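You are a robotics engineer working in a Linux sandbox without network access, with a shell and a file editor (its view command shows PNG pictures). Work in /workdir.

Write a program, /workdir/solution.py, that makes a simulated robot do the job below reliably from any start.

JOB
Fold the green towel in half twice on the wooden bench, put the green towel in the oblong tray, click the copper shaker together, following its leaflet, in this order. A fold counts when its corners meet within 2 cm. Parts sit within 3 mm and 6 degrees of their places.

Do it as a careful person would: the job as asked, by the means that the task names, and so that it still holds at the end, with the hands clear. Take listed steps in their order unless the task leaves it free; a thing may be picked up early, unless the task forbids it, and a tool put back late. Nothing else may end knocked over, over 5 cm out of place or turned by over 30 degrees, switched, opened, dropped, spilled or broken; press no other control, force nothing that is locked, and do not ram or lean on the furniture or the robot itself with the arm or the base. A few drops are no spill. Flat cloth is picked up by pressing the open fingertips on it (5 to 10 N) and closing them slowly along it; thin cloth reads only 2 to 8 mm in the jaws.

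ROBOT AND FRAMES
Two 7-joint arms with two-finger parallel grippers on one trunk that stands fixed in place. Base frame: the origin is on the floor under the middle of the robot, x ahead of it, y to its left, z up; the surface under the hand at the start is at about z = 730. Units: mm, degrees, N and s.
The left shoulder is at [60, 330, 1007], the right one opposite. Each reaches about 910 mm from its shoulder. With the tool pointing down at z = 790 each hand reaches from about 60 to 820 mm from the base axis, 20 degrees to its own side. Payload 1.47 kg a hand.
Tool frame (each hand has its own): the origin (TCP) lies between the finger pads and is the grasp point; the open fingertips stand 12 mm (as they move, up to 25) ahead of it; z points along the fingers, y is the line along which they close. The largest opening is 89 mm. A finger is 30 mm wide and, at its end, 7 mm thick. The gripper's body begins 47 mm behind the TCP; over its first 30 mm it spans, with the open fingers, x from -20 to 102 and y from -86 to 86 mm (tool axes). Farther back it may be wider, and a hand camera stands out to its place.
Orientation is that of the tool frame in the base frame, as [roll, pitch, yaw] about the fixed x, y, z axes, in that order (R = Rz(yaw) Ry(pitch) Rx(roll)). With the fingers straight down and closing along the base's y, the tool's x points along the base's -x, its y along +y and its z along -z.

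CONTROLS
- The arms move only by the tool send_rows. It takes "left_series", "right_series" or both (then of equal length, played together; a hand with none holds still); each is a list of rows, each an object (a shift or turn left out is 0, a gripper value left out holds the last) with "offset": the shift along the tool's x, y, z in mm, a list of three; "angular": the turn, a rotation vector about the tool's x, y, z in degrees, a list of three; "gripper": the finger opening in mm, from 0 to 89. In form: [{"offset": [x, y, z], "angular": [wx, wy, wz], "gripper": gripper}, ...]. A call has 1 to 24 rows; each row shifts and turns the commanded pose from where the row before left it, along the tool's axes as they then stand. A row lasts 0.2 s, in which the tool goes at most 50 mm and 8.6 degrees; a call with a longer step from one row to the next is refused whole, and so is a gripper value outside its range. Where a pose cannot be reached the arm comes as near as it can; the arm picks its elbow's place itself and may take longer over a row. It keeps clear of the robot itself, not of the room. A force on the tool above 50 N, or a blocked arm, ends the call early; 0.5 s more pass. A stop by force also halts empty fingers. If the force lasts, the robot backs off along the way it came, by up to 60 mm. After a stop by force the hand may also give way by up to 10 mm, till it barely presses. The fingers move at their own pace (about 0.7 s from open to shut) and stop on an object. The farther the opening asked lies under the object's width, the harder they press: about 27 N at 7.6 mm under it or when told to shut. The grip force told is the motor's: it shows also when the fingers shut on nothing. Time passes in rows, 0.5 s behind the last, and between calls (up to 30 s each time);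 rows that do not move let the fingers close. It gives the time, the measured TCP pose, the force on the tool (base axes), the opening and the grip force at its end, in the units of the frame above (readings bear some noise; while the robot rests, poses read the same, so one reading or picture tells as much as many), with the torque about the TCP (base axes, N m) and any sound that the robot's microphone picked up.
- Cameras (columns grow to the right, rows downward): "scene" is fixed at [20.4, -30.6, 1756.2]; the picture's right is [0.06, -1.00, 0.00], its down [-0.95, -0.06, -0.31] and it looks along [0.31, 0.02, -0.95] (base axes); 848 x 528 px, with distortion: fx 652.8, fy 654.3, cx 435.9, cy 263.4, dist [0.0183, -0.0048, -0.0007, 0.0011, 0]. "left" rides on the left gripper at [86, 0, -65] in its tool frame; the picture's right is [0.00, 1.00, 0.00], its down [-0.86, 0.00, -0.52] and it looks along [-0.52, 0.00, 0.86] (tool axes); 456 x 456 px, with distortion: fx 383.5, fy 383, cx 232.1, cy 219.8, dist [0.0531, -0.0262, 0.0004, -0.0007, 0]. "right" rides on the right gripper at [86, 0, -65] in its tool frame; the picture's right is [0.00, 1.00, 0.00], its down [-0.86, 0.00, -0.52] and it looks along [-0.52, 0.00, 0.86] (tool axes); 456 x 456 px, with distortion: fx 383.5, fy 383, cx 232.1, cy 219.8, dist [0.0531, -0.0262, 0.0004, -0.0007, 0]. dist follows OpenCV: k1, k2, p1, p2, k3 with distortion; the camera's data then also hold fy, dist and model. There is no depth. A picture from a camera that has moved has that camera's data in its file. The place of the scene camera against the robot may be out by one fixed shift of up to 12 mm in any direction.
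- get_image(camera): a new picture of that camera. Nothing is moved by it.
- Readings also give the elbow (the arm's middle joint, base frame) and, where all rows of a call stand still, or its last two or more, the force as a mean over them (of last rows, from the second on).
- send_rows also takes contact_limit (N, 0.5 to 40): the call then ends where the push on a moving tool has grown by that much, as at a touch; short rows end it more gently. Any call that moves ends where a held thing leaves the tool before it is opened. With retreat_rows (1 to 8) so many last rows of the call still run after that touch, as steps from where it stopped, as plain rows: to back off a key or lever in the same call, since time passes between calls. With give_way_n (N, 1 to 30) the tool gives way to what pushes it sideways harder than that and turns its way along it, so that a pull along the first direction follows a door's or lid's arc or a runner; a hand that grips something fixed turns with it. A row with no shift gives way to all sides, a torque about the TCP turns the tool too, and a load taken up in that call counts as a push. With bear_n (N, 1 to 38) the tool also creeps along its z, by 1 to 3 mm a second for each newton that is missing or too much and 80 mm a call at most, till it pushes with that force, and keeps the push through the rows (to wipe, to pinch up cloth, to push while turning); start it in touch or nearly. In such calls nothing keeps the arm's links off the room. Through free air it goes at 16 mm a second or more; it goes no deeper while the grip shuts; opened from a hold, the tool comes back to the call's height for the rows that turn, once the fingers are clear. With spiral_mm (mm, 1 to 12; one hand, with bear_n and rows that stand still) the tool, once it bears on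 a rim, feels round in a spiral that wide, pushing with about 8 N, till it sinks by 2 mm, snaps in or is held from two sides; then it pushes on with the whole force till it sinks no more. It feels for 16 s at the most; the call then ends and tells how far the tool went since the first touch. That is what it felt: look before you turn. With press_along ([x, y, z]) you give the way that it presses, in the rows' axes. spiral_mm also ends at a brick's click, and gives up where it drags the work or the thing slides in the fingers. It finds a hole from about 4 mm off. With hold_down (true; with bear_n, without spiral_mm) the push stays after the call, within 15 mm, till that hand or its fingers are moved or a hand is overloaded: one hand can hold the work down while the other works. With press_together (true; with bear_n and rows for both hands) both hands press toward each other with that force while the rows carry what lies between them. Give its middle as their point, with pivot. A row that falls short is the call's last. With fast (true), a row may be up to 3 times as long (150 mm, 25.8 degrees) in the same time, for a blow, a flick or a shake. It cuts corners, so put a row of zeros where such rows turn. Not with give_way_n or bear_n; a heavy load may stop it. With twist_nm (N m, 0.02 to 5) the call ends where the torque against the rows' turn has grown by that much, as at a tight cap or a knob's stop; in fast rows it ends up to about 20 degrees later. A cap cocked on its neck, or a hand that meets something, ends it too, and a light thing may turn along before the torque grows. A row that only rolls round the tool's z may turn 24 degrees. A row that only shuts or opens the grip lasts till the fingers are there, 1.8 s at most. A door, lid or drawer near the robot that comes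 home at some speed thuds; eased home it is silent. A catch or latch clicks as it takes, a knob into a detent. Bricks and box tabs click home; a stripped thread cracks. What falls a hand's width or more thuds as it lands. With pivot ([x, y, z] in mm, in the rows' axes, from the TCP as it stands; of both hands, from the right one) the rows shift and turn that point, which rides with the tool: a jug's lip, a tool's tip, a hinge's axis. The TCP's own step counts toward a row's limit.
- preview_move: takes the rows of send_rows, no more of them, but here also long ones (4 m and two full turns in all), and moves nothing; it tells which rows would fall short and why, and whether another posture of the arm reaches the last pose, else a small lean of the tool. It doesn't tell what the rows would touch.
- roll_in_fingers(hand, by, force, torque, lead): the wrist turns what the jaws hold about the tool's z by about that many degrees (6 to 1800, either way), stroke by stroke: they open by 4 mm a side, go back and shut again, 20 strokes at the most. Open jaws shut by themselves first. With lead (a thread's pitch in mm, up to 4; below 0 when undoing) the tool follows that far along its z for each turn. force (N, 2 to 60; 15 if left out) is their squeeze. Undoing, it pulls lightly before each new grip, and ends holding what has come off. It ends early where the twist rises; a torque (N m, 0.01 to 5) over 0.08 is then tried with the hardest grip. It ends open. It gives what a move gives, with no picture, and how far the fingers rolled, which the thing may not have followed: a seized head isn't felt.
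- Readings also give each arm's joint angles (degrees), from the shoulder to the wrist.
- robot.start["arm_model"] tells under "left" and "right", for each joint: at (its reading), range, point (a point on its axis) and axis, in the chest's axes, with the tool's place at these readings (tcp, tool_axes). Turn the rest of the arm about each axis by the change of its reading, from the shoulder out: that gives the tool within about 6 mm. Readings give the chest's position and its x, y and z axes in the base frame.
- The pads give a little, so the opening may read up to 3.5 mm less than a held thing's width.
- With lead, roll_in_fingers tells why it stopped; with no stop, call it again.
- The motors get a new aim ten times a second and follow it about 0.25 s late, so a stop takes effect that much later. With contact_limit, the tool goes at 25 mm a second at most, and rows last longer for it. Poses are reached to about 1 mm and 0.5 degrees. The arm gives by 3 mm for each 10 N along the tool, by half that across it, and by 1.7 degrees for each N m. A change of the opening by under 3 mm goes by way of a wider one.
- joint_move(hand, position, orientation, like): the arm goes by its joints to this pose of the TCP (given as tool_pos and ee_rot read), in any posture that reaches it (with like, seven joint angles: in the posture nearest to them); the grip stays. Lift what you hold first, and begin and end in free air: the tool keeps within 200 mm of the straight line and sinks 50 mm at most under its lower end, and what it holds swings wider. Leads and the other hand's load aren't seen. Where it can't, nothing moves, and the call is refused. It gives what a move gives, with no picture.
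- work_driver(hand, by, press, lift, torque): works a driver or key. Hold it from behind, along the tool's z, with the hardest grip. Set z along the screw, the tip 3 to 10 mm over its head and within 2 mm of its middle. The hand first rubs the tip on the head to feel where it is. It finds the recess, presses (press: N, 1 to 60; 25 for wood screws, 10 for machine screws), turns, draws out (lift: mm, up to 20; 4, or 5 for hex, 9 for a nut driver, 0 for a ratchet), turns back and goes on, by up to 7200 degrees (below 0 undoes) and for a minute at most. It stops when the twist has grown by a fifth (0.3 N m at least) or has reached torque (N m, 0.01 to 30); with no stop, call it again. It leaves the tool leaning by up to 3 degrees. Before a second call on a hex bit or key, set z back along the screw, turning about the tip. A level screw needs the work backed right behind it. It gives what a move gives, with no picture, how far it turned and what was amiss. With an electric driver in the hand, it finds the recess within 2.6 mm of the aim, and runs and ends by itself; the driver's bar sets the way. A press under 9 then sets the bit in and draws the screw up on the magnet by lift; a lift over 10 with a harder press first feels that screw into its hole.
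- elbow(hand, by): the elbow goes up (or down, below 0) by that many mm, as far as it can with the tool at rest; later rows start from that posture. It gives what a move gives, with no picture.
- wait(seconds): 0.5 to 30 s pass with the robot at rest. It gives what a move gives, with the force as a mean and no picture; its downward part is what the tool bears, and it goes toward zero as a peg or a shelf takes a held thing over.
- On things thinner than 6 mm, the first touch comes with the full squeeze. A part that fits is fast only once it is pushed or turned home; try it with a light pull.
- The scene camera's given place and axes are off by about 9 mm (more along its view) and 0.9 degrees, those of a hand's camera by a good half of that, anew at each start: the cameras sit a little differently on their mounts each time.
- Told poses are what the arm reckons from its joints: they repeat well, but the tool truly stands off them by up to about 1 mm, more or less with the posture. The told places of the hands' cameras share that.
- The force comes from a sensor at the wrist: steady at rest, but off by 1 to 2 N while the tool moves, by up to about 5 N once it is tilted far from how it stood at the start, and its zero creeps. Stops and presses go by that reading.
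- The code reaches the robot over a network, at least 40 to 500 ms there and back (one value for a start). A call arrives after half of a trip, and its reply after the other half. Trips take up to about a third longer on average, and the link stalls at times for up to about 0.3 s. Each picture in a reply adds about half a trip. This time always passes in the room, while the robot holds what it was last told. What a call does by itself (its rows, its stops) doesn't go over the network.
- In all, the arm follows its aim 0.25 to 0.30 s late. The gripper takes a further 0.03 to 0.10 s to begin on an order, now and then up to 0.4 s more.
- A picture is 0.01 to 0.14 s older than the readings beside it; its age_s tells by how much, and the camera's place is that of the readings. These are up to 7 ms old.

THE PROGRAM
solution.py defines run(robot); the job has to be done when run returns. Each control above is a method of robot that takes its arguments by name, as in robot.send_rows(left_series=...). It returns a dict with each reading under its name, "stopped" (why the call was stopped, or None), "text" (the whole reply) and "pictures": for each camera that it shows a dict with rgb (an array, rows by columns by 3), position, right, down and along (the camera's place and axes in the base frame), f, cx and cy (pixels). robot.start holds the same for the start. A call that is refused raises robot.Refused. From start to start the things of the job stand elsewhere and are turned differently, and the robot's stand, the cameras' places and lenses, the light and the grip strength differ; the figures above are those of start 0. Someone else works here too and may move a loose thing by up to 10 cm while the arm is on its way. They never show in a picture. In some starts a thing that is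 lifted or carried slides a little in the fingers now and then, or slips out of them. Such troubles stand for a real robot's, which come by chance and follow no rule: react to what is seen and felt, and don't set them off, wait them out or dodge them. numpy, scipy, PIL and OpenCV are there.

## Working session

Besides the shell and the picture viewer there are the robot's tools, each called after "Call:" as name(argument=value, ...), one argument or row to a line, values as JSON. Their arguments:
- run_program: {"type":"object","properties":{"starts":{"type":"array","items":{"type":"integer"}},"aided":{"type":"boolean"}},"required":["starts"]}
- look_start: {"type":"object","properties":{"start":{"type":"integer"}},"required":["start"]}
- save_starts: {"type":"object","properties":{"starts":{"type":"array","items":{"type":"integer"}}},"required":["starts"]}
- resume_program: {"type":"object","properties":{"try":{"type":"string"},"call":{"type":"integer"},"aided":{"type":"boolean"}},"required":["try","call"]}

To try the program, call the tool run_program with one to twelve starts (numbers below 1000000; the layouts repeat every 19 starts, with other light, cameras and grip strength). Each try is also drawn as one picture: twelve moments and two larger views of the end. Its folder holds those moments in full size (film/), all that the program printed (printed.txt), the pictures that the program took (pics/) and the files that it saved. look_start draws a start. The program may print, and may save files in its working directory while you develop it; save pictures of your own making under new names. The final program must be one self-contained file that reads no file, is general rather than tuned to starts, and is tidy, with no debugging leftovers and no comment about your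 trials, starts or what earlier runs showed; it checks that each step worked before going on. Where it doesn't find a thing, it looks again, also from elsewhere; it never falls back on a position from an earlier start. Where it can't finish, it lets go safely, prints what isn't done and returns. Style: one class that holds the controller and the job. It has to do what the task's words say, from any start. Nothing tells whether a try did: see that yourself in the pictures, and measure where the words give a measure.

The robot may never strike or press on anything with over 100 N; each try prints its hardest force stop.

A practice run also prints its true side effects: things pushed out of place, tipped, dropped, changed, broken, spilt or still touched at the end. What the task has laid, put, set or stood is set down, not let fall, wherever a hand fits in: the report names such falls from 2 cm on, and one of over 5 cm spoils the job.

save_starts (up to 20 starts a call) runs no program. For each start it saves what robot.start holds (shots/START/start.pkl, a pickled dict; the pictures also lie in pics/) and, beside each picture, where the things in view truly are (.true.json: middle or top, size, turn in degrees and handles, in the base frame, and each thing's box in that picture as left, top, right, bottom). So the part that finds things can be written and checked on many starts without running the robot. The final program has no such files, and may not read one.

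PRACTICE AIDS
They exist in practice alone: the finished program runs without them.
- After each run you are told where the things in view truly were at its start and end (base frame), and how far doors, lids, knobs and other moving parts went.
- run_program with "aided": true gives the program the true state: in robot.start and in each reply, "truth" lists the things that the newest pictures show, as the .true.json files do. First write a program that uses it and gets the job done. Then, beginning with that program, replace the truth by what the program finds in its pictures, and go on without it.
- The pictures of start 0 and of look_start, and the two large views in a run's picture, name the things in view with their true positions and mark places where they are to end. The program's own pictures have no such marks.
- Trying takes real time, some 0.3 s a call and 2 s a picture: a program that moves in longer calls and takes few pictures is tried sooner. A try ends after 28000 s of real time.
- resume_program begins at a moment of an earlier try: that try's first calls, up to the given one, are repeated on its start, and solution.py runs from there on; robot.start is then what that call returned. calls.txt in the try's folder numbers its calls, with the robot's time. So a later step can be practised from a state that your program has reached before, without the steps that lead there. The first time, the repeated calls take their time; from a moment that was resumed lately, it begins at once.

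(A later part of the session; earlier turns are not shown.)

View /workdir/my/a.png

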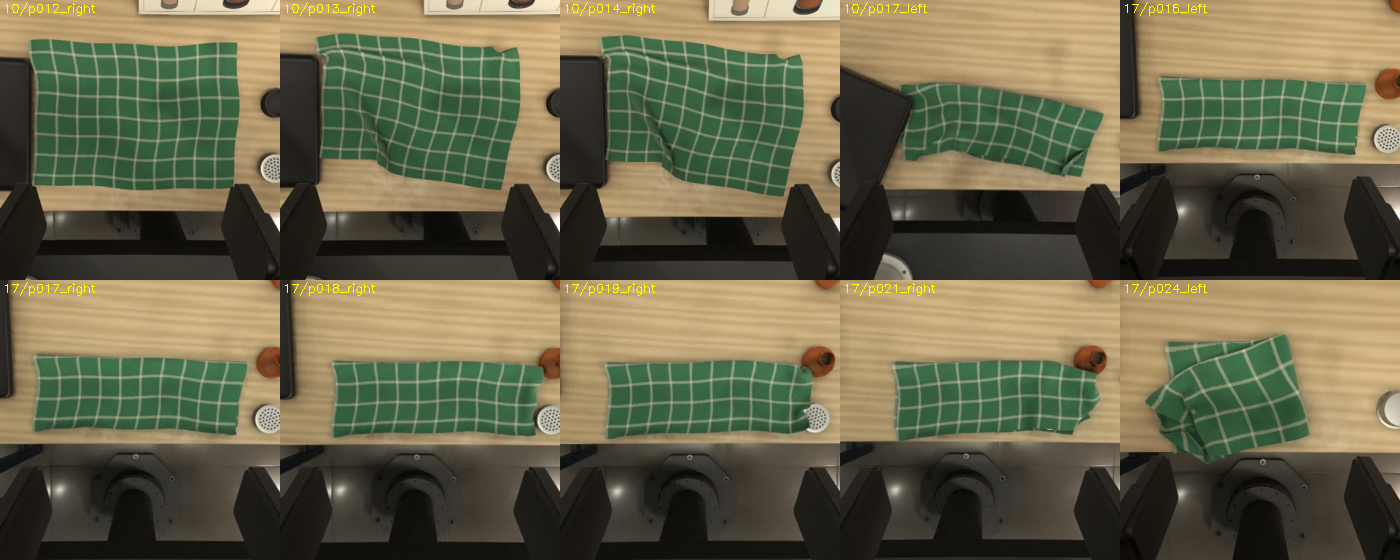

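```bash
cd /workdir/dev; ls; wc -l a_geom.py b_vision.py b2_parts.py c_ctrl.py d_towel.py e_shaker.py f_main.py g_run.py h_dev.py m1.py
```

```text
a_geom.py
armgen.py
b2_parts.py
b_vision.py
bd.sh
c_ctrl.py
core0.py
crop.py
d_towel.py
d_towel_old.py
devmix.py
e1.py
e10.py
e2.py
e3.py
e4.py
e5.py
e6.py
e7.py
e8.py
e9.py
e_shaker.py
ed.py
f1.py
f2.py
f3.py
f4.py
f5.py
f_main.py
g1.py
g2.py
g3.py
g_run.py
h_dev.py
ids.py
ids_gen.py
last.sh
lg.sh
lib0.py
lint.py
m1.py
mk.sh
mock.py
mont.py
off.py
sm.sh
t1.py
t2.py
t3.py
t4.py
t5.py
t6.py
t7.py
t8.py
t9.py
tl.sh
tw.sh
vis0.py
ws.sh
x6.py
  110 a_geom.py
  185 b_vision.py
  132 b2_parts.py
  134 c_ctrl.py
  279 d_towel.py
  172 e_shaker.py
   34 f_main.py
    9 g_run.py
   58 h_dev.py
    5 m1.py
 1118 total
```

```bash
cd /workdir/dev; cat a_geom.py c_ctrl.py f_main.py g_run.py m1.py bd.sh
```

```text
"""Fold the towel twice, lay it in the tray and click the shaker together.

Lengths are in mm and angles in degrees, in the robot's base frame. A pose is the vector
[x, y, z, heading, tilt x, tilt y]: the heading is the way the hand camera stands out, and the
tilt is a rotation vector that leans the fingers away from straight down.
"""
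from collections import namedtuple
from types import SimpleNamespace

import cv2
import numpy as np
from scipy.optimize import least_squares
from scipy.spatial import cKDTree
from scipy.spatial.transform import Rotation

HANDS = ("left", "right")
SIDE = {"left": 1, "right": -1}
OTHER = {"left": "right", "right": "left"}
BENCH_Z = 730.0
LAYER = 1.5
CLOTH_Z = BENCH_Z + LAYER
REACH = 718.0
OPEN = 89.0
CLEAR = 185.0
CAMERA_PLACE = np.array([86.0, 0.0, -65.0])
CAMERA_SLANT = 31.2
MOUNT_SPREAD = np.array([5.0, 5.0, 8.0, 0.5, 0.5, 0.5])
TOWEL_SIZE = np.array([300.0, 423.0])
FOLD_SLACK = 18.0
ARCH = np.linspace(0.0, 1.0, 16)
TRAY_SIZE = np.array([268.0, 203.0])
TRAY_CORNER = 14.0
TRAY_FLOOR_Z = BENCH_Z + 4.0
TRAY_RIM_Z = BENCH_Z + 20.0

# The shaker's parts in the leaflet's order. rings: radius and height of the circles that make the outline;
# lip: those of its sharpest edge, across which the colour `mix` rises outward; seat: the foot's height in
# the finished shaker; hold: how far above the foot the fingertips end.
Part = namedtuple("Part", "name colour size rings lip mix seat hold snaps")
PARTS = (
    Part("boot", "black", 58, [(29, 0), (29, 18)], [(29, 0), (29, 18)], (1, 1, 1), 0.0, 4.0, False),
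    Part("tin", "copper", 58, [(22.5, 0), (29, 88)], [(27.5, 88)], (1, 0, 0), 4.0, 60.0, False),
    Part("strainer", "pale", 58, [(25, 0), (29, 13.5)], [(29, 13)], (1, 0, -1), 80.0, 7.0, False),
    Part("dome", "copper", 63, [(31.5, 0), (31, 12), (25, 25), (14, 43)], [(11.5, 43)], (1, 0, -1), 81.5, 2.5, True),
    Part("cap", "copper", 34, [(17, 0), (16.5, 19)], [(17, 0), (16.5, 18)], (0, 1, 1), 113.0, 5.0, True),
)


# ---------------------------------------------------------------- geometry

def wrap(angle, period=360.0):
    return (angle + period / 2) % period - period / 2


def bearing(v):
    return float(np.degrees(np.arctan2(v[1], v[0])))


def direction(angle):
    return np.array([np.cos(np.radians(angle)), np.sin(np.radians(angle))])


def across(v):
    return np.array([-v[1], v[0]])


def unit(v):
    return np.asarray(v, float) / np.linalg.norm(v)


def distance(a, b):
    return float(np.hypot(a[0] - b[0], a[1] - b[1]))


def pose(xy, z, heading, tilt=(0.0, 0.0)):
    return np.array([xy[0], xy[1], z, heading, tilt[0], tilt[1]], float)


def shifted(p, xy=(0.0, 0.0), z=0.0):
    return p + np.array([xy[0], xy[1], z, 0.0, 0.0, 0.0])


def lean(toward, angle):
    """The tilt that points the fingers by `angle` toward the bearing `toward`."""
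    return -across(direction(toward)) * angle


def axes(p):
    upright = Rotation.from_euler("xz", [180.0, p[3]], degrees=True)
    return (Rotation.from_rotvec([p[4], p[5], 0.0], degrees=True) * upright).as_matrix()


def tips(opening):
    """How far the fingertips stand ahead of the TCP; they swing forward as the jaws shut."""
    return float(np.sqrt(55.0 ** 2 - (opening / 2 - 9.5) ** 2) - 30.0)


def view_pose(target, height, heading, slant=0.0):
    """The pose from which the hand camera, `height` above the bench, looks at `target`."""
    p = pose((0, 0), 0, heading, lean(heading, CAMERA_SLANT - slant))
    camera = np.append(target[:2] + direction(heading) * height * np.tan(np.radians(slant)), BENCH_Z + height)
    p[:3] = camera - axes(p) @ CAMERA_PLACE
    return p


def room(p, points, back, ahead, aside):
    """The least distance of these points from a rectangle round the pose; below 0 inside it."""
    offsets = np.reshape(points, (-1, 2)) - p[:2]
    along, sideways = offsets @ direction(p[3]), np.abs(offsets @ direction(p[3] + 90))
    return float(np.max([along - ahead, -back - along, sideways - aside], axis=0).min(initial=1000.0))

class Job:
    """The controller of both arms and the steps of the job."""

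    def __init__(self, robot):
        self.robot = robot
        self.state = robot.start
        self.arm_model = robot.start["arm_model"]
        self.chest = np.array(robot.start["chest position"], float)
        self.shoulder = {hand: self.chest[:2] + self.arm_model[hand]["point"][0][:2] for hand in HANDS}
        self.mount = {camera: np.zeros(6) for camera in ("scene",) + HANDS}
        self.places = {}
        self.leaflet = np.zeros((0, 2))
        self.snaps = 0
        self.left_to_do = ["folding the towel twice", "putting it in the tray", "clicking the shaker together"]

    # ------------------------------------------------------------ controller

    def call(self, control, **arguments):
        reply = getattr(self.robot, control)(**arguments)
        if "left_tool_pos" in reply:
            self.state = reply
        self.snaps += any(line.startswith("heard") and "snap" in line for line in reply["text"].splitlines())
        return reply

    def picture(self, camera):
        return self.call("get_image", camera=camera)["pictures"][camera]

    def look(self, camera):
        return make_view(self.picture(camera), self.mount[camera])

    def width(self, hand):
        return self.state[hand + "_grip_width"]

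    def azimuth(self, hand, xy):
        return bearing(np.asarray(xy[:2]) - self.shoulder[hand])

    def unwound(self, hand, p):
        """The pose with its heading counted so that turning to it never crosses the wrist's end stop."""
        out = self.azimuth(hand, p)
        return pose(p, p[2], out + wrap(p[3] - out), p[4:])

    def where(self, hand):
        turn = Rotation.from_euler("xyz", self.state[hand + "_ee_rot"], degrees=True)
        tilt = Rotation.align_vectors([turn.as_matrix()[:, 2]], [[0.0, 0.0, -1.0]])[0]
        place = self.state[hand + "_tool_pos"]
        heading = bearing((tilt.inv() * turn).as_matrix()[:, 0])
        return self.unwound(hand, pose(place, place[2], heading, tilt.as_rotvec(degrees=True)))

    def move(self, paths, step=45.0, turn=7.0, **options):
        """Take each hand through its list of (pose, opening), in step; False if that was cut short."""
        at = {hand: self.where(hand) for hand in paths}
        rows = {hand: [] for hand in paths}
        for points in zip(*paths.values()):
            goal = {hand: self.unwound(hand, p) for hand, (p, _) in zip(paths, points)}
            ways = [goal[hand] - at[hand] for hand in paths]
            count = 1 + int(max(max(np.linalg.norm(way[:3]) / step, np.linalg.norm(way[3:]) / turn) for way in ways))
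            for hand, (_, opening) in zip(paths, points):
                stations = np.linspace(at[hand], goal[hand], count + 1)
                for a, b in zip(stations, stations[1:]):
                    row = {"offset": (axes(a).T @ (b - a)[:3]).tolist(),
                           "angular": Rotation.from_matrix(axes(a).T @ axes(b)).as_rotvec(degrees=True).tolist()}
                    if opening is not None:
                        row["gripper"] = float(opening)
                    rows[hand].append(row)
            at = goal
        for first in range(0, max(map(len, rows.values())), 24):
            series = {hand + "_series": rows[hand][first:first + 24] for hand in rows}
            reply = self.call("send_rows", **series, **options)
            if reply["stopped"] or "out of reach" in reply["text"]:
                return False
        return True

    def posture(self, hand, p):
        """Joint angles that reach the pose with the elbow up, and by how much they miss it."""
        model = self.arm_model[hand]
        p = self.unwound(hand, p)
        out, wanted, sign = self.azimuth(hand, p), axes(p), np.sign(model["axis"][0][2])

        def miss(angles):
            tcp, frame = np.array(model["tcp"], float), np.array(model["tool_axes"], float).T
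            for k in reversed(range(7)):
                turn = Rotation.from_rotvec(unit(model["axis"][k]) * (angles[k] - model["at"][k]), degrees=True)
                tcp, frame = model["point"][k] + turn.apply(tcp - model["point"][k]), turn.as_matrix() @ frame
            return np.r_[self.chest + tcp - p[:3], 200 * (frame - wanted).ravel(), 0.05 * angles[2]]

        low, high = np.array(model["range"]).T
        guess = np.clip([sign * out, 0.0, 0.0, 100.0, 0.0, 70.0, -sign * (p[3] - out)], low + 1, high - 1)
        fit = least_squares(miss, guess, bounds=(low, high), max_nfev=30)
        return fit.x, float(np.linalg.norm(fit.fun[:-1]))

    def swing(self, hand, *choices):
        """Go through free air to the first of these poses that the arm can take; False if there is none."""
        for p in choices:
            angles, miss = self.posture(hand, p)
            if miss > 5.0:
                continue
            try:
                reply = self.call("joint_move", hand=hand, position=p[:3].tolist(), like=angles.tolist(),
                                  orientation=Rotation.from_matrix(axes(p)).as_euler("xyz", degrees=True).tolist())
            except self.robot.Refused:
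                if self.move({hand: [(p, None)]}):
                    return True
            else:
                if not reply["stopped"]:
                    return True
        return False

    def rise(self, hands, height=220.0):
        """Lift these hands straight up to that height above the bench."""
        for _ in range(2):
            low = {hand: self.where(hand) for hand in hands if self.where(hand)[2] < BENCH_Z + height - 8}
            if low:
                self.move({hand: [(pose(p, BENCH_Z + height, p[3], p[4:]), None)] for hand, p in low.items()})

    def grip(self, hands, opening):
        if any(abs(self.width(hand) - opening) > 3 for hand in hands):
            self.move({hand: [(self.where(hand), opening)] * 3 for hand in hands})

    def park(self, hand):
        self.rise([hand])
        place = pose(self.shoulder[hand] + [240.0, SIDE[hand] * 140.0], BENCH_Z + 320, 0.0)
        if np.abs(self.where(hand) - place).max() > 10:
            self.swing(hand, place)

    def view_from_above(self, hand, target, height, heading=0.0, slant=3.0):
        """Aim the hand camera at `target`, from another side if the arm cannot do it from this one."""
        self.rise([hand])
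        self.grip([hand], OPEN)
        out = self.azimuth(hand, target)
        self.swing(hand, view_pose(target, height, heading, slant),
                   *(view_pose(target, height, out, other) for other in (0.0, 15.0, -15.0, -30.0)))
        return self.picture(hand)


    # ------------------------------------------------------------ the job

    def do(self):
        self.rise(HANDS, 330)
        self.park("right")
        self.park("left")
        middle = self.find_towel()
        self.calibrate("left", middle)
        tray = self.find_tray(middle + [0.0, 330.0])
        self.park("left")
        self.calibrate("right", middle)
        beside = middle - [0.0, 345.0]
        self.find_parts(PARTS[0], beside)
        towel = self.survey_towel("right", middle, 1)
        bench_edge = see_bench_edge(towel)
        towel = self.first_fold(self.draw_near(towel, bench_edge))
        towel = self.second_fold(self.make_room(towel, tray, bench_edge))
        self.left_to_do.pop(0)
        self.lay_in_tray(towel, tray)
        self.left_to_do.pop(0)
        if self.V.get("shaker", 1): self.build_shaker(beside)
        self.left_to_do.pop(0)

    def stand_clear(self):
        """Let go of whatever is held, close above where it rests, and take both hands away."""
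        for hand in HANDS:
            if self.state[hand + "_grasp_force"] > 2:
                here = self.where(hand)
                self.move({hand: [(pose(here, BENCH_Z + 8 + tips(self.width(hand)), here[3]), None)]},
                          step=5, contact_limit=4.0)
                self.grip([hand], min(self.width(hand) + 18, OPEN))
        for hand in HANDS:
            self.park(hand)


def run(robot):
    job = Job(robot)
    try:
        job.do()
    except (RuntimeError, robot.Refused) as trouble:
        print(f"Stopped, as {trouble}. Not done: {', '.join(job.left_to_do)}.")
    job.stand_clear()
def run(robot):
    s=Dev(robot); s.V={**VAR.get('all',{}),**VAR.get(s.k,{})}; print(s.k,s.V)
    try: s.do(); print('ALL OK')
    except (RuntimeError,robot.Refused) as e: print('FAIL',e)
    s.stand_clear()
#!/bin/bash
cd /workdir/dev; (cat a_geom.py b_vision.py b2_parts.py c_ctrl.py d_towel.py e_shaker.py f_main.py ids_gen.py armgen.py h_dev.py; echo "VAR=$2"; cat $1) > ../solution.py; python3 -m py_compile ../solution.py
python3 lint.py ../solution.py
```

```bash
cd /workdir/dev; cat d_towel.py
```

```text
    # ------------------------------------------------------------ finding the towel and the tray

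    def find_towel(self):
        """The towel's rough middle, from the scene camera or else from a hand's."""
        towel = see_towel(self.look("scene"), (550, 0), span=1400, scale=3.0)
        for hand in HANDS:
            if towel is None:
                spot = self.shoulder[hand] + [450.0, -SIDE[hand] * 130.0]
                towel = see_towel(make_view(self.view_from_above(hand, spot, 490)), spot, span=900, scale=2.0)
                self.park(hand)
        if towel is None:
            raise RuntimeError("the towel is not seen")
        return towel.middle

    def calibrate(self, hand, middle):
        """Find how the hand camera sits on its mount, from three views of the flat towel."""
        out = self.azimuth(hand, middle)
        for turn in (110, 90, 125):
            pictures = [self.view_from_above(hand, middle, 360, out + way * turn, 20.0) for way in (-1, 1)]
            mount = fit_mount([self.view_from_above(hand, middle - [60.0, 0.0], 490, 0.0, 5.0)] + pictures, middle)
            if mount is not None:
                self.mount[hand] = mount
                return
        raise RuntimeError(f"the {hand} camera's views of the towel do not agree")

    def survey_towel(self, hand, middle, layers):
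        """Measure the whole towel from above."""
        height = 340.0 if layers == 4 else 490.0
        for _ in range(3):
            view = make_view(self.view_from_above(hand, middle - [0.08 * height, 0.0], height), self.mount[hand])
            towel = see_towel(view, middle, BENCH_Z + layers * LAYER)
            if towel and towel.whole:
                return towel
            middle, height = towel.middle if towel else self.find_towel(), min(height + 80, 520.0)
        raise RuntimeError("the towel is not seen whole")

    def find_tray(self, around):
        for shift in ((-30, 0), (60, 120), (60, -120), (-100, 250)):
            spot = np.asarray(around) + shift
            tray = see_tray(make_view(self.view_from_above("left", spot, 450), self.mount["left"]), spot)
            if tray:
                self.note_tray(tray)
                return tray
        raise RuntimeError("the tray is not seen")

    def sight_corner(self, hand, guess, way):
        """The towel's corner that points along `way`, as the hand camera now sees it close to `guess`."""
        towel = see_towel(self.look(hand), guess, span=200)
        close = towel.outline[np.linalg.norm(towel.outline - guess, axis=1) < 40] if towel else []
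        return close[np.argmax(close @ way)] if len(close) else guess

    # ------------------------------------------------------------ handling cloth

    def touch(self, poses, opening, force, floor=BENCH_Z):
        """Lower the fingertips onto the cloth at these poses and bear on it."""
        low = floor + tips(opening) + 9
        ready = self.move({hand: [(pose(p, low + above, p[3], p[4:]), opening) for above in (50, 12, 0)]
                           for hand, p in poses.items()}, step=35)
        return ready and self.move({hand: [(self.where(hand), opening)] * 9 for hand in poses}, bear_n=force)

    def pinch(self, edges, depth, force, tilt, floor=BENCH_Z):
        """Gather `depth` of cloth from an edge into the jaws: one finger pins it, the other sweeps it in.

        `edges` gives for each hand the point on the edge, the way out from the towel and the heading.
        """
        opening = depth + 6.0
        back = depth - opening / 2 - tips(opening) * np.sin(np.radians(tilt))
        poses = {hand: pose(point - outward * back, 0, heading, lean(bearing(-outward), tilt))
                 for hand, (point, outward, heading) in edges.items()}
        if not self.touch(poses, opening, force, floor):
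            return False
        widths = np.append(np.linspace(opening, 0, int(opening / 5) + 3)[1:], [0, 0])
        self.move({hand: [(shifted(self.where(hand), edges[hand][1] * (w - opening) / 2,
                                   0.8 * (tips(max(w, 19)) - tips(opening))), w)
                          for w in widths] for hand in edges}, bear_n=force)
        self.note(f"pinched w{[self.width(hand) for hand in edges]}")
        return all(self.width(hand) > 1.0 for hand in edges)

    def peel(self, starts, ends, height, low, parts):
        """Peel the held edge back and carry it along these parts of an arch that ends `low` above the bench."""
        return self.move({hand: [(pose(start[:2] + (ends[hand] - start[:2]) * part,
                                       BENCH_Z + 6 + tips(0) + height * np.sin(np.pi * part) + (low - 6) * part,
                                       start[3]), 0.0) for part in parts] for hand, start in starts.items()}, step=25)

    def lay(self, ends, onward, low):
        """Lower the held edge to `low` at `ends` and let go, the trailing finger standing still."""
        down = {hand: pose(end, low + tips(0), self.where(hand)[3]) for hand, end in ends.items()}
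        self.move({hand: [(p, 0.0)] for hand, p in down.items()}, step=8)
        self.note("down")
        self.move({hand: [(shifted(p, onward * opening / 2, up), opening)
                          for opening, up in ((11, 0), (22, 0), (33, 0), (44, 0), (44, 15), (44, 60))]
                   for hand, p in down.items()}, step=15)
        self.note("opened")

    def spread(self, strokes, length, floor=BENCH_Z):
        """Smooth `length` of cloth out: one finger pins it, the other strokes lightly away from that one.

        `strokes` gives for each hand the stroke's end, its way and the heading.
        """
        tilt, force = 3.0, 6.0
        poses = {hand: pose(end - onward * length, 0, heading, lean(bearing(onward), tilt))
                 for hand, (end, onward, heading) in strokes.items()}
        if self.touch(poses, 4.0, force, floor):
            widths = np.append(np.linspace(4, length, int(length / 5))[1:], [length] * 2)
            self.move({hand: [(shifted(self.where(hand), strokes[hand][1] * (w - 4) / 2,
                                       tips(w) - tips(4) + np.radians(tilt) * (w - 4) / 2), w)
                              for w in widths] for hand in strokes}, bear_n=force)
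        self.rise(strokes, 80)

    def slide(self, starts, shift, turn=0.0):
        """Press the spread fingers on the towel at these poses, slide it by `shift` and then turn it."""
        self.rise(starts, 140)
        if (all([self.swing(hand, pose(p, BENCH_Z + 180, p[3])) for hand, p in starts.items()])
                and self.touch(starts, 70.0, 5.0, BENCH_Z + 5)):
            for turned in sorted({0.0, turn}, key=abs):
                self.move({hand: [(pose(p[:2] + shift, self.where(hand)[2], p[3] + turned), None)]
                           for hand, p in starts.items()}, step=10, turn=7.6, bear_n=5)
        self.rise(starts)
        self.note(f"slid {np.round(shift)}")

    def shift_towel(self, towel, shift):
        """Slide the wide towel with both hands, which bear on it close to its near corners."""
        self.slide({hand: pose(corner(towel, -1, side) + 70 * (towel.ahead - side * towel.left), 0,
                               bearing(-side * towel.left)) for hand, side in (("right", -1), ("left", 1))}, shift)

    # ------------------------------------------------------------ the towel's steps

    def draw_near(self, towel, bench_edge):
        """Draw the towel in till its far edge is in reach and clear of the leaflet."""
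        too_far = max(distance(corner(towel, 1, side) - 55 * side * towel.left, self.shoulder[hand]) - REACH
                      for hand, side in SIDE.items())
        too_close = 50 - cKDTree(towel.outline).query(self.leaflet)[0].min(initial=1000.0)
        pull = min(max(too_far, too_close), towel.outline[:, 0].min() - bench_edge - 15)
        DBG("pull", too_far, too_close, pull)
        if pull < 8:
            return towel
        self.shift_towel(towel, -pull * towel.ahead)
        self.park("left")
        return self.survey_towel("right", towel.middle - pull * towel.ahead, 1)

    def first_fold(self, towel):
        """Bring the far edge onto the near one with both hands; gives the folded towel."""
        depth = 38.0
        for inset, thinnest, thickest in ((55, 2.0, 6.0), (48, 2.0, 6.0), (62, 1.0, 9.0)):
            edges = {hand: (edge_point(towel, corner(towel, 1, side) - side * inset * towel.left, towel.ahead),
                            towel.ahead, bearing(-side * towel.left)) for hand, side in (("right", -1), ("left", 1))}
            for hand, (point, _, heading) in edges.items():
                self.swing(hand, pose(point - 70 * towel.ahead, BENCH_Z + 250, heading))
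            if self.pinch(edges, depth, 7.0, 0.0) and all(thinnest < self.width(hand) < thickest for hand in HANDS):
                break
            self.lay({hand: self.where(hand) for hand in HANDS}, towel.ahead, BENCH_Z + 8)
            self.spread(edges, 80)
            self.rise(HANDS)
            self.park("left")
            towel = self.survey_towel("right", towel.middle, 1)
        else:
            raise RuntimeError("the towel's far edge does not come into the jaws")

        # The upper layer is laid a little long on the left, where the drag into the tray will shorten it.
        near = {hand: corner(towel, -1, side) for hand, side in SIDE.items()}
        holds = {hand: (4 - side * inset) * towel.left
                 + ((corner(towel, 1, side) - edges[hand][0]) @ towel.ahead + depth - 9 - 3 * side) * towel.ahead
                 for hand, side in SIDE.items()}
        self.peel({hand: self.where(hand) for hand in HANDS},
                  {hand: near[hand] + holds[hand] + self.V.get("short", 10) * towel.ahead for hand in HANDS}, *self.V.get("arch", (60, 50)), ARCH)
        self.note("over")
        near = {hand: self.sight_corner(hand, near[hand], side * towel.left - towel.ahead)
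                for hand, side in SIDE.items()}
        self.lay({hand: near[hand] + holds[hand] for hand in HANDS}, -towel.ahead, BENCH_Z + 8)
        self.spread({hand: (near[hand] - 40 * side * towel.left + 2 * towel.ahead, -towel.ahead, edges[hand][2])
                     for hand, side in SIDE.items()}, 80)
        self.note("FOLD1")
        self.rise(HANDS)
        self.park("right")
        strip = self.survey_towel("left", towel.middle - towel.sides[0] / 4 * towel.ahead, 2)
        DBG("sides", towel.sides, strip.sides)
        if np.abs(strip.sides - towel.sides * [0.5, 0.5, 1.0]).max() > FOLD_SLACK:
            raise RuntimeError("the corners of the first fold do not meet")
        return strip

    def make_room(self, towel, tray, bench_edge):
        """Slide the once folded towel, if need be, so that it is on the bench with room for a hand at both ends."""
        hold = pose(corner(towel, -1, -1) + 65 * towel.ahead + 17 * towel.left, 0, bearing(towel.ahead))
        things = [(self.places[part.name], part.size / 2) for part in PARTS if part.name in self.places]
        tin, outline = self.places.get("tin", []), cKDTree(towel.outline)

        def merit(shift):
            p = shifted(hold, shift)
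            gaps = [10, room(p, tin, 28, 28, 86) - 29, room(p, tin, 0, 110, 30) - 29]
            for place, radius in things:
                gaps += [room(p, place, 15, 15, 38) - radius, outline.query(place - shift)[0] - radius + 6]
            from_tray = off_tray(tray, towel.outline + shift).min()
            from_edge = towel.outline[:, 0].min() + shift[0] - bench_edge
            return 3 * min(gaps) + min(4 * from_tray, from_tray, 16) + min(from_edge, 3) - np.linalg.norm(shift) / 5

        best = max((np.array([x, y], float) for x in range(0, 91, 10) for y in range(-30, 51, 5)), key=merit)
        DBG("room", best, merit(best), merit(np.zeros(2)))
        if merit(best) < merit(np.zeros(2)) + 4:
            return towel
        self.park("left")
        self.shift_towel(towel, best)
        self.park("right")
        return self.survey_towel("left", towel.middle + best, 2)

    def second_fold(self, towel):
        """Bring the right end onto the left one; gives the folded towel."""
        hand = min(HANDS, key=lambda h: distance(corner(towel, -1, -SIDE[h]), self.shoulder[h]))
        if hand == "right":
            self.park("left")
            towel = self.survey_towel(hand, towel.middle, 2)
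        wanted = towel.sides * [1.0, 1.0, 0.5]
        for depth, lane, tilt, thickest in self.V.get("T2", ()) + ((37, 66, 1.0, 9.3), (37, 72, 2.5, 9.3), (42, 70, 3.0, 14), (40, 62, 0.5, 14)):
            right, heading = -towel.left, bearing(towel.ahead)
            near, free = corner(towel, -1, 1), corner(towel, -1, -1)
            point = edge_point(towel, free + lane * towel.ahead, right)
            hold = (lane - 1) * towel.ahead + ((free - point) @ right + depth - 4) * right
            self.swing(hand, pose(point - 20 * right, BENCH_Z + 200, heading))
            held = self.pinch({hand: (point, right, heading)}, depth, 8.0, tilt) and self.width(hand) < thickest
            arch = ({hand: self.where(hand)}, {hand: near + hold + 20 * right}, 95, 40)
            if held and self.peel(*arch, ARCH[:4]):
                rest = see_towel(self.look(hand), free, span=300)
                DBG("rest", 999 if rest is None else np.linalg.norm(rest.outline - free, axis=1).min(), self.width(hand))
                self.note("lifted")
                if rest is None or np.linalg.norm(rest.outline - free, axis=1).min() > 30:
                    break
            self.lay(arch[0], right, BENCH_Z + 10)
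            self.spread({hand: (point, right, heading)}, 80)
            towel = self.survey_towel(hand, towel.middle, 2)
        else:
            raise RuntimeError("the two layers of the towel's end do not come into the jaws")

        self.peel(*arch, ARCH[4:])
        near = self.sight_corner(hand, near, towel.left - towel.ahead)
        self.lay({hand: near + hold}, towel.left, BENCH_Z + 14)
        for along in (lane, 25, 125):
            self.spread({hand: (near + along * towel.ahead + 6 * right, towel.left, heading)}, 84, BENCH_Z + 5)
        self.note("FOLD2")
        self.park("right")
        folded = self.survey_towel("left", towel.middle + wanted[2] / 2 * towel.left, 4)
        DBG("sides", wanted, folded.sides)
        if np.abs(folded.sides - wanted).max() > FOLD_SLACK:
            raise RuntimeError("the corners of the second fold do not meet")
        return folded

    def lay_in_tray(self, towel, tray):
        """Turn the towel's long fold toward the tray and draw it in over the rim by that fold."""
        tray = self.find_tray(tray.middle)
        place = tray.middle - 290 * tray.left
        turn = 90 + bearing(tray.ahead) - bearing(towel.ahead)
        out = self.azimuth("left", (place + towel.middle) / 2)
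        self.slide({"left": pose(towel.middle, 0, out - turn / 2)}, place - towel.middle, turn)
        towel = self.survey_towel("left", place, 4)
        if towel.sides[0] < towel.sides[2]:
            raise RuntimeError("the towel has not turned to fit the tray")
        for depth, tilt in self.V.get("T3", ((52, 2), (60, 2), (68, 2), (60, 2))):
            point = edge_point(towel, towel.middle, towel.left)
            width = (point - edge_point(towel, point, -towel.left)) @ towel.left
            floor = TRAY_FLOOR_Z if off_tray(tray, point) < 0 else BENCH_Z
            self.swing("left", pose(point - 40 * towel.left, BENCH_Z + 170, bearing(towel.ahead)))
            held = self.pinch({"left": (point, towel.left, bearing(towel.ahead))}, depth, 10.0, tilt, floor)
            lifted = pose(self.where("left"), BENCH_Z + self.V.get("lift", 50) + tips(0), bearing(tray.ahead))
            end = lifted[:2]
            self.move({"left": [(lifted, 0.0)]}, step=10)
            self.note(f"lifted w{self.width('left')}"); self.look("left")
            if held and self.width("left") > 3.8:
                end, floor = tray.middle + (width / 2 - depth + 13) * tray.left, TRAY_FLOOR_Z
                for part in (0.33, 0.67, 1):
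                    self.move({"left": [(pose(lifted[:2] + (end - 30 * tray.left - lifted[:2]) * part, lifted[2], lifted[3]), 0.0)]}, step=10)
                    self.note(f"drag w{self.width('left')}")
            self.lay({"left": end}, tray.left, floor + 9)
            self.note("TRAY")
            towel = self.survey_towel("left", end - 30 * tray.left, 4)
            tray = self.find_tray(tray.middle)
            DBG("inside", off_tray(tray, towel.outline).max(), towel.sides, towel.share)
            if off_tray(tray, towel.outline).max() < 2:
                break
        else:
            raise RuntimeError("the towel does not lie inside the tray")
```

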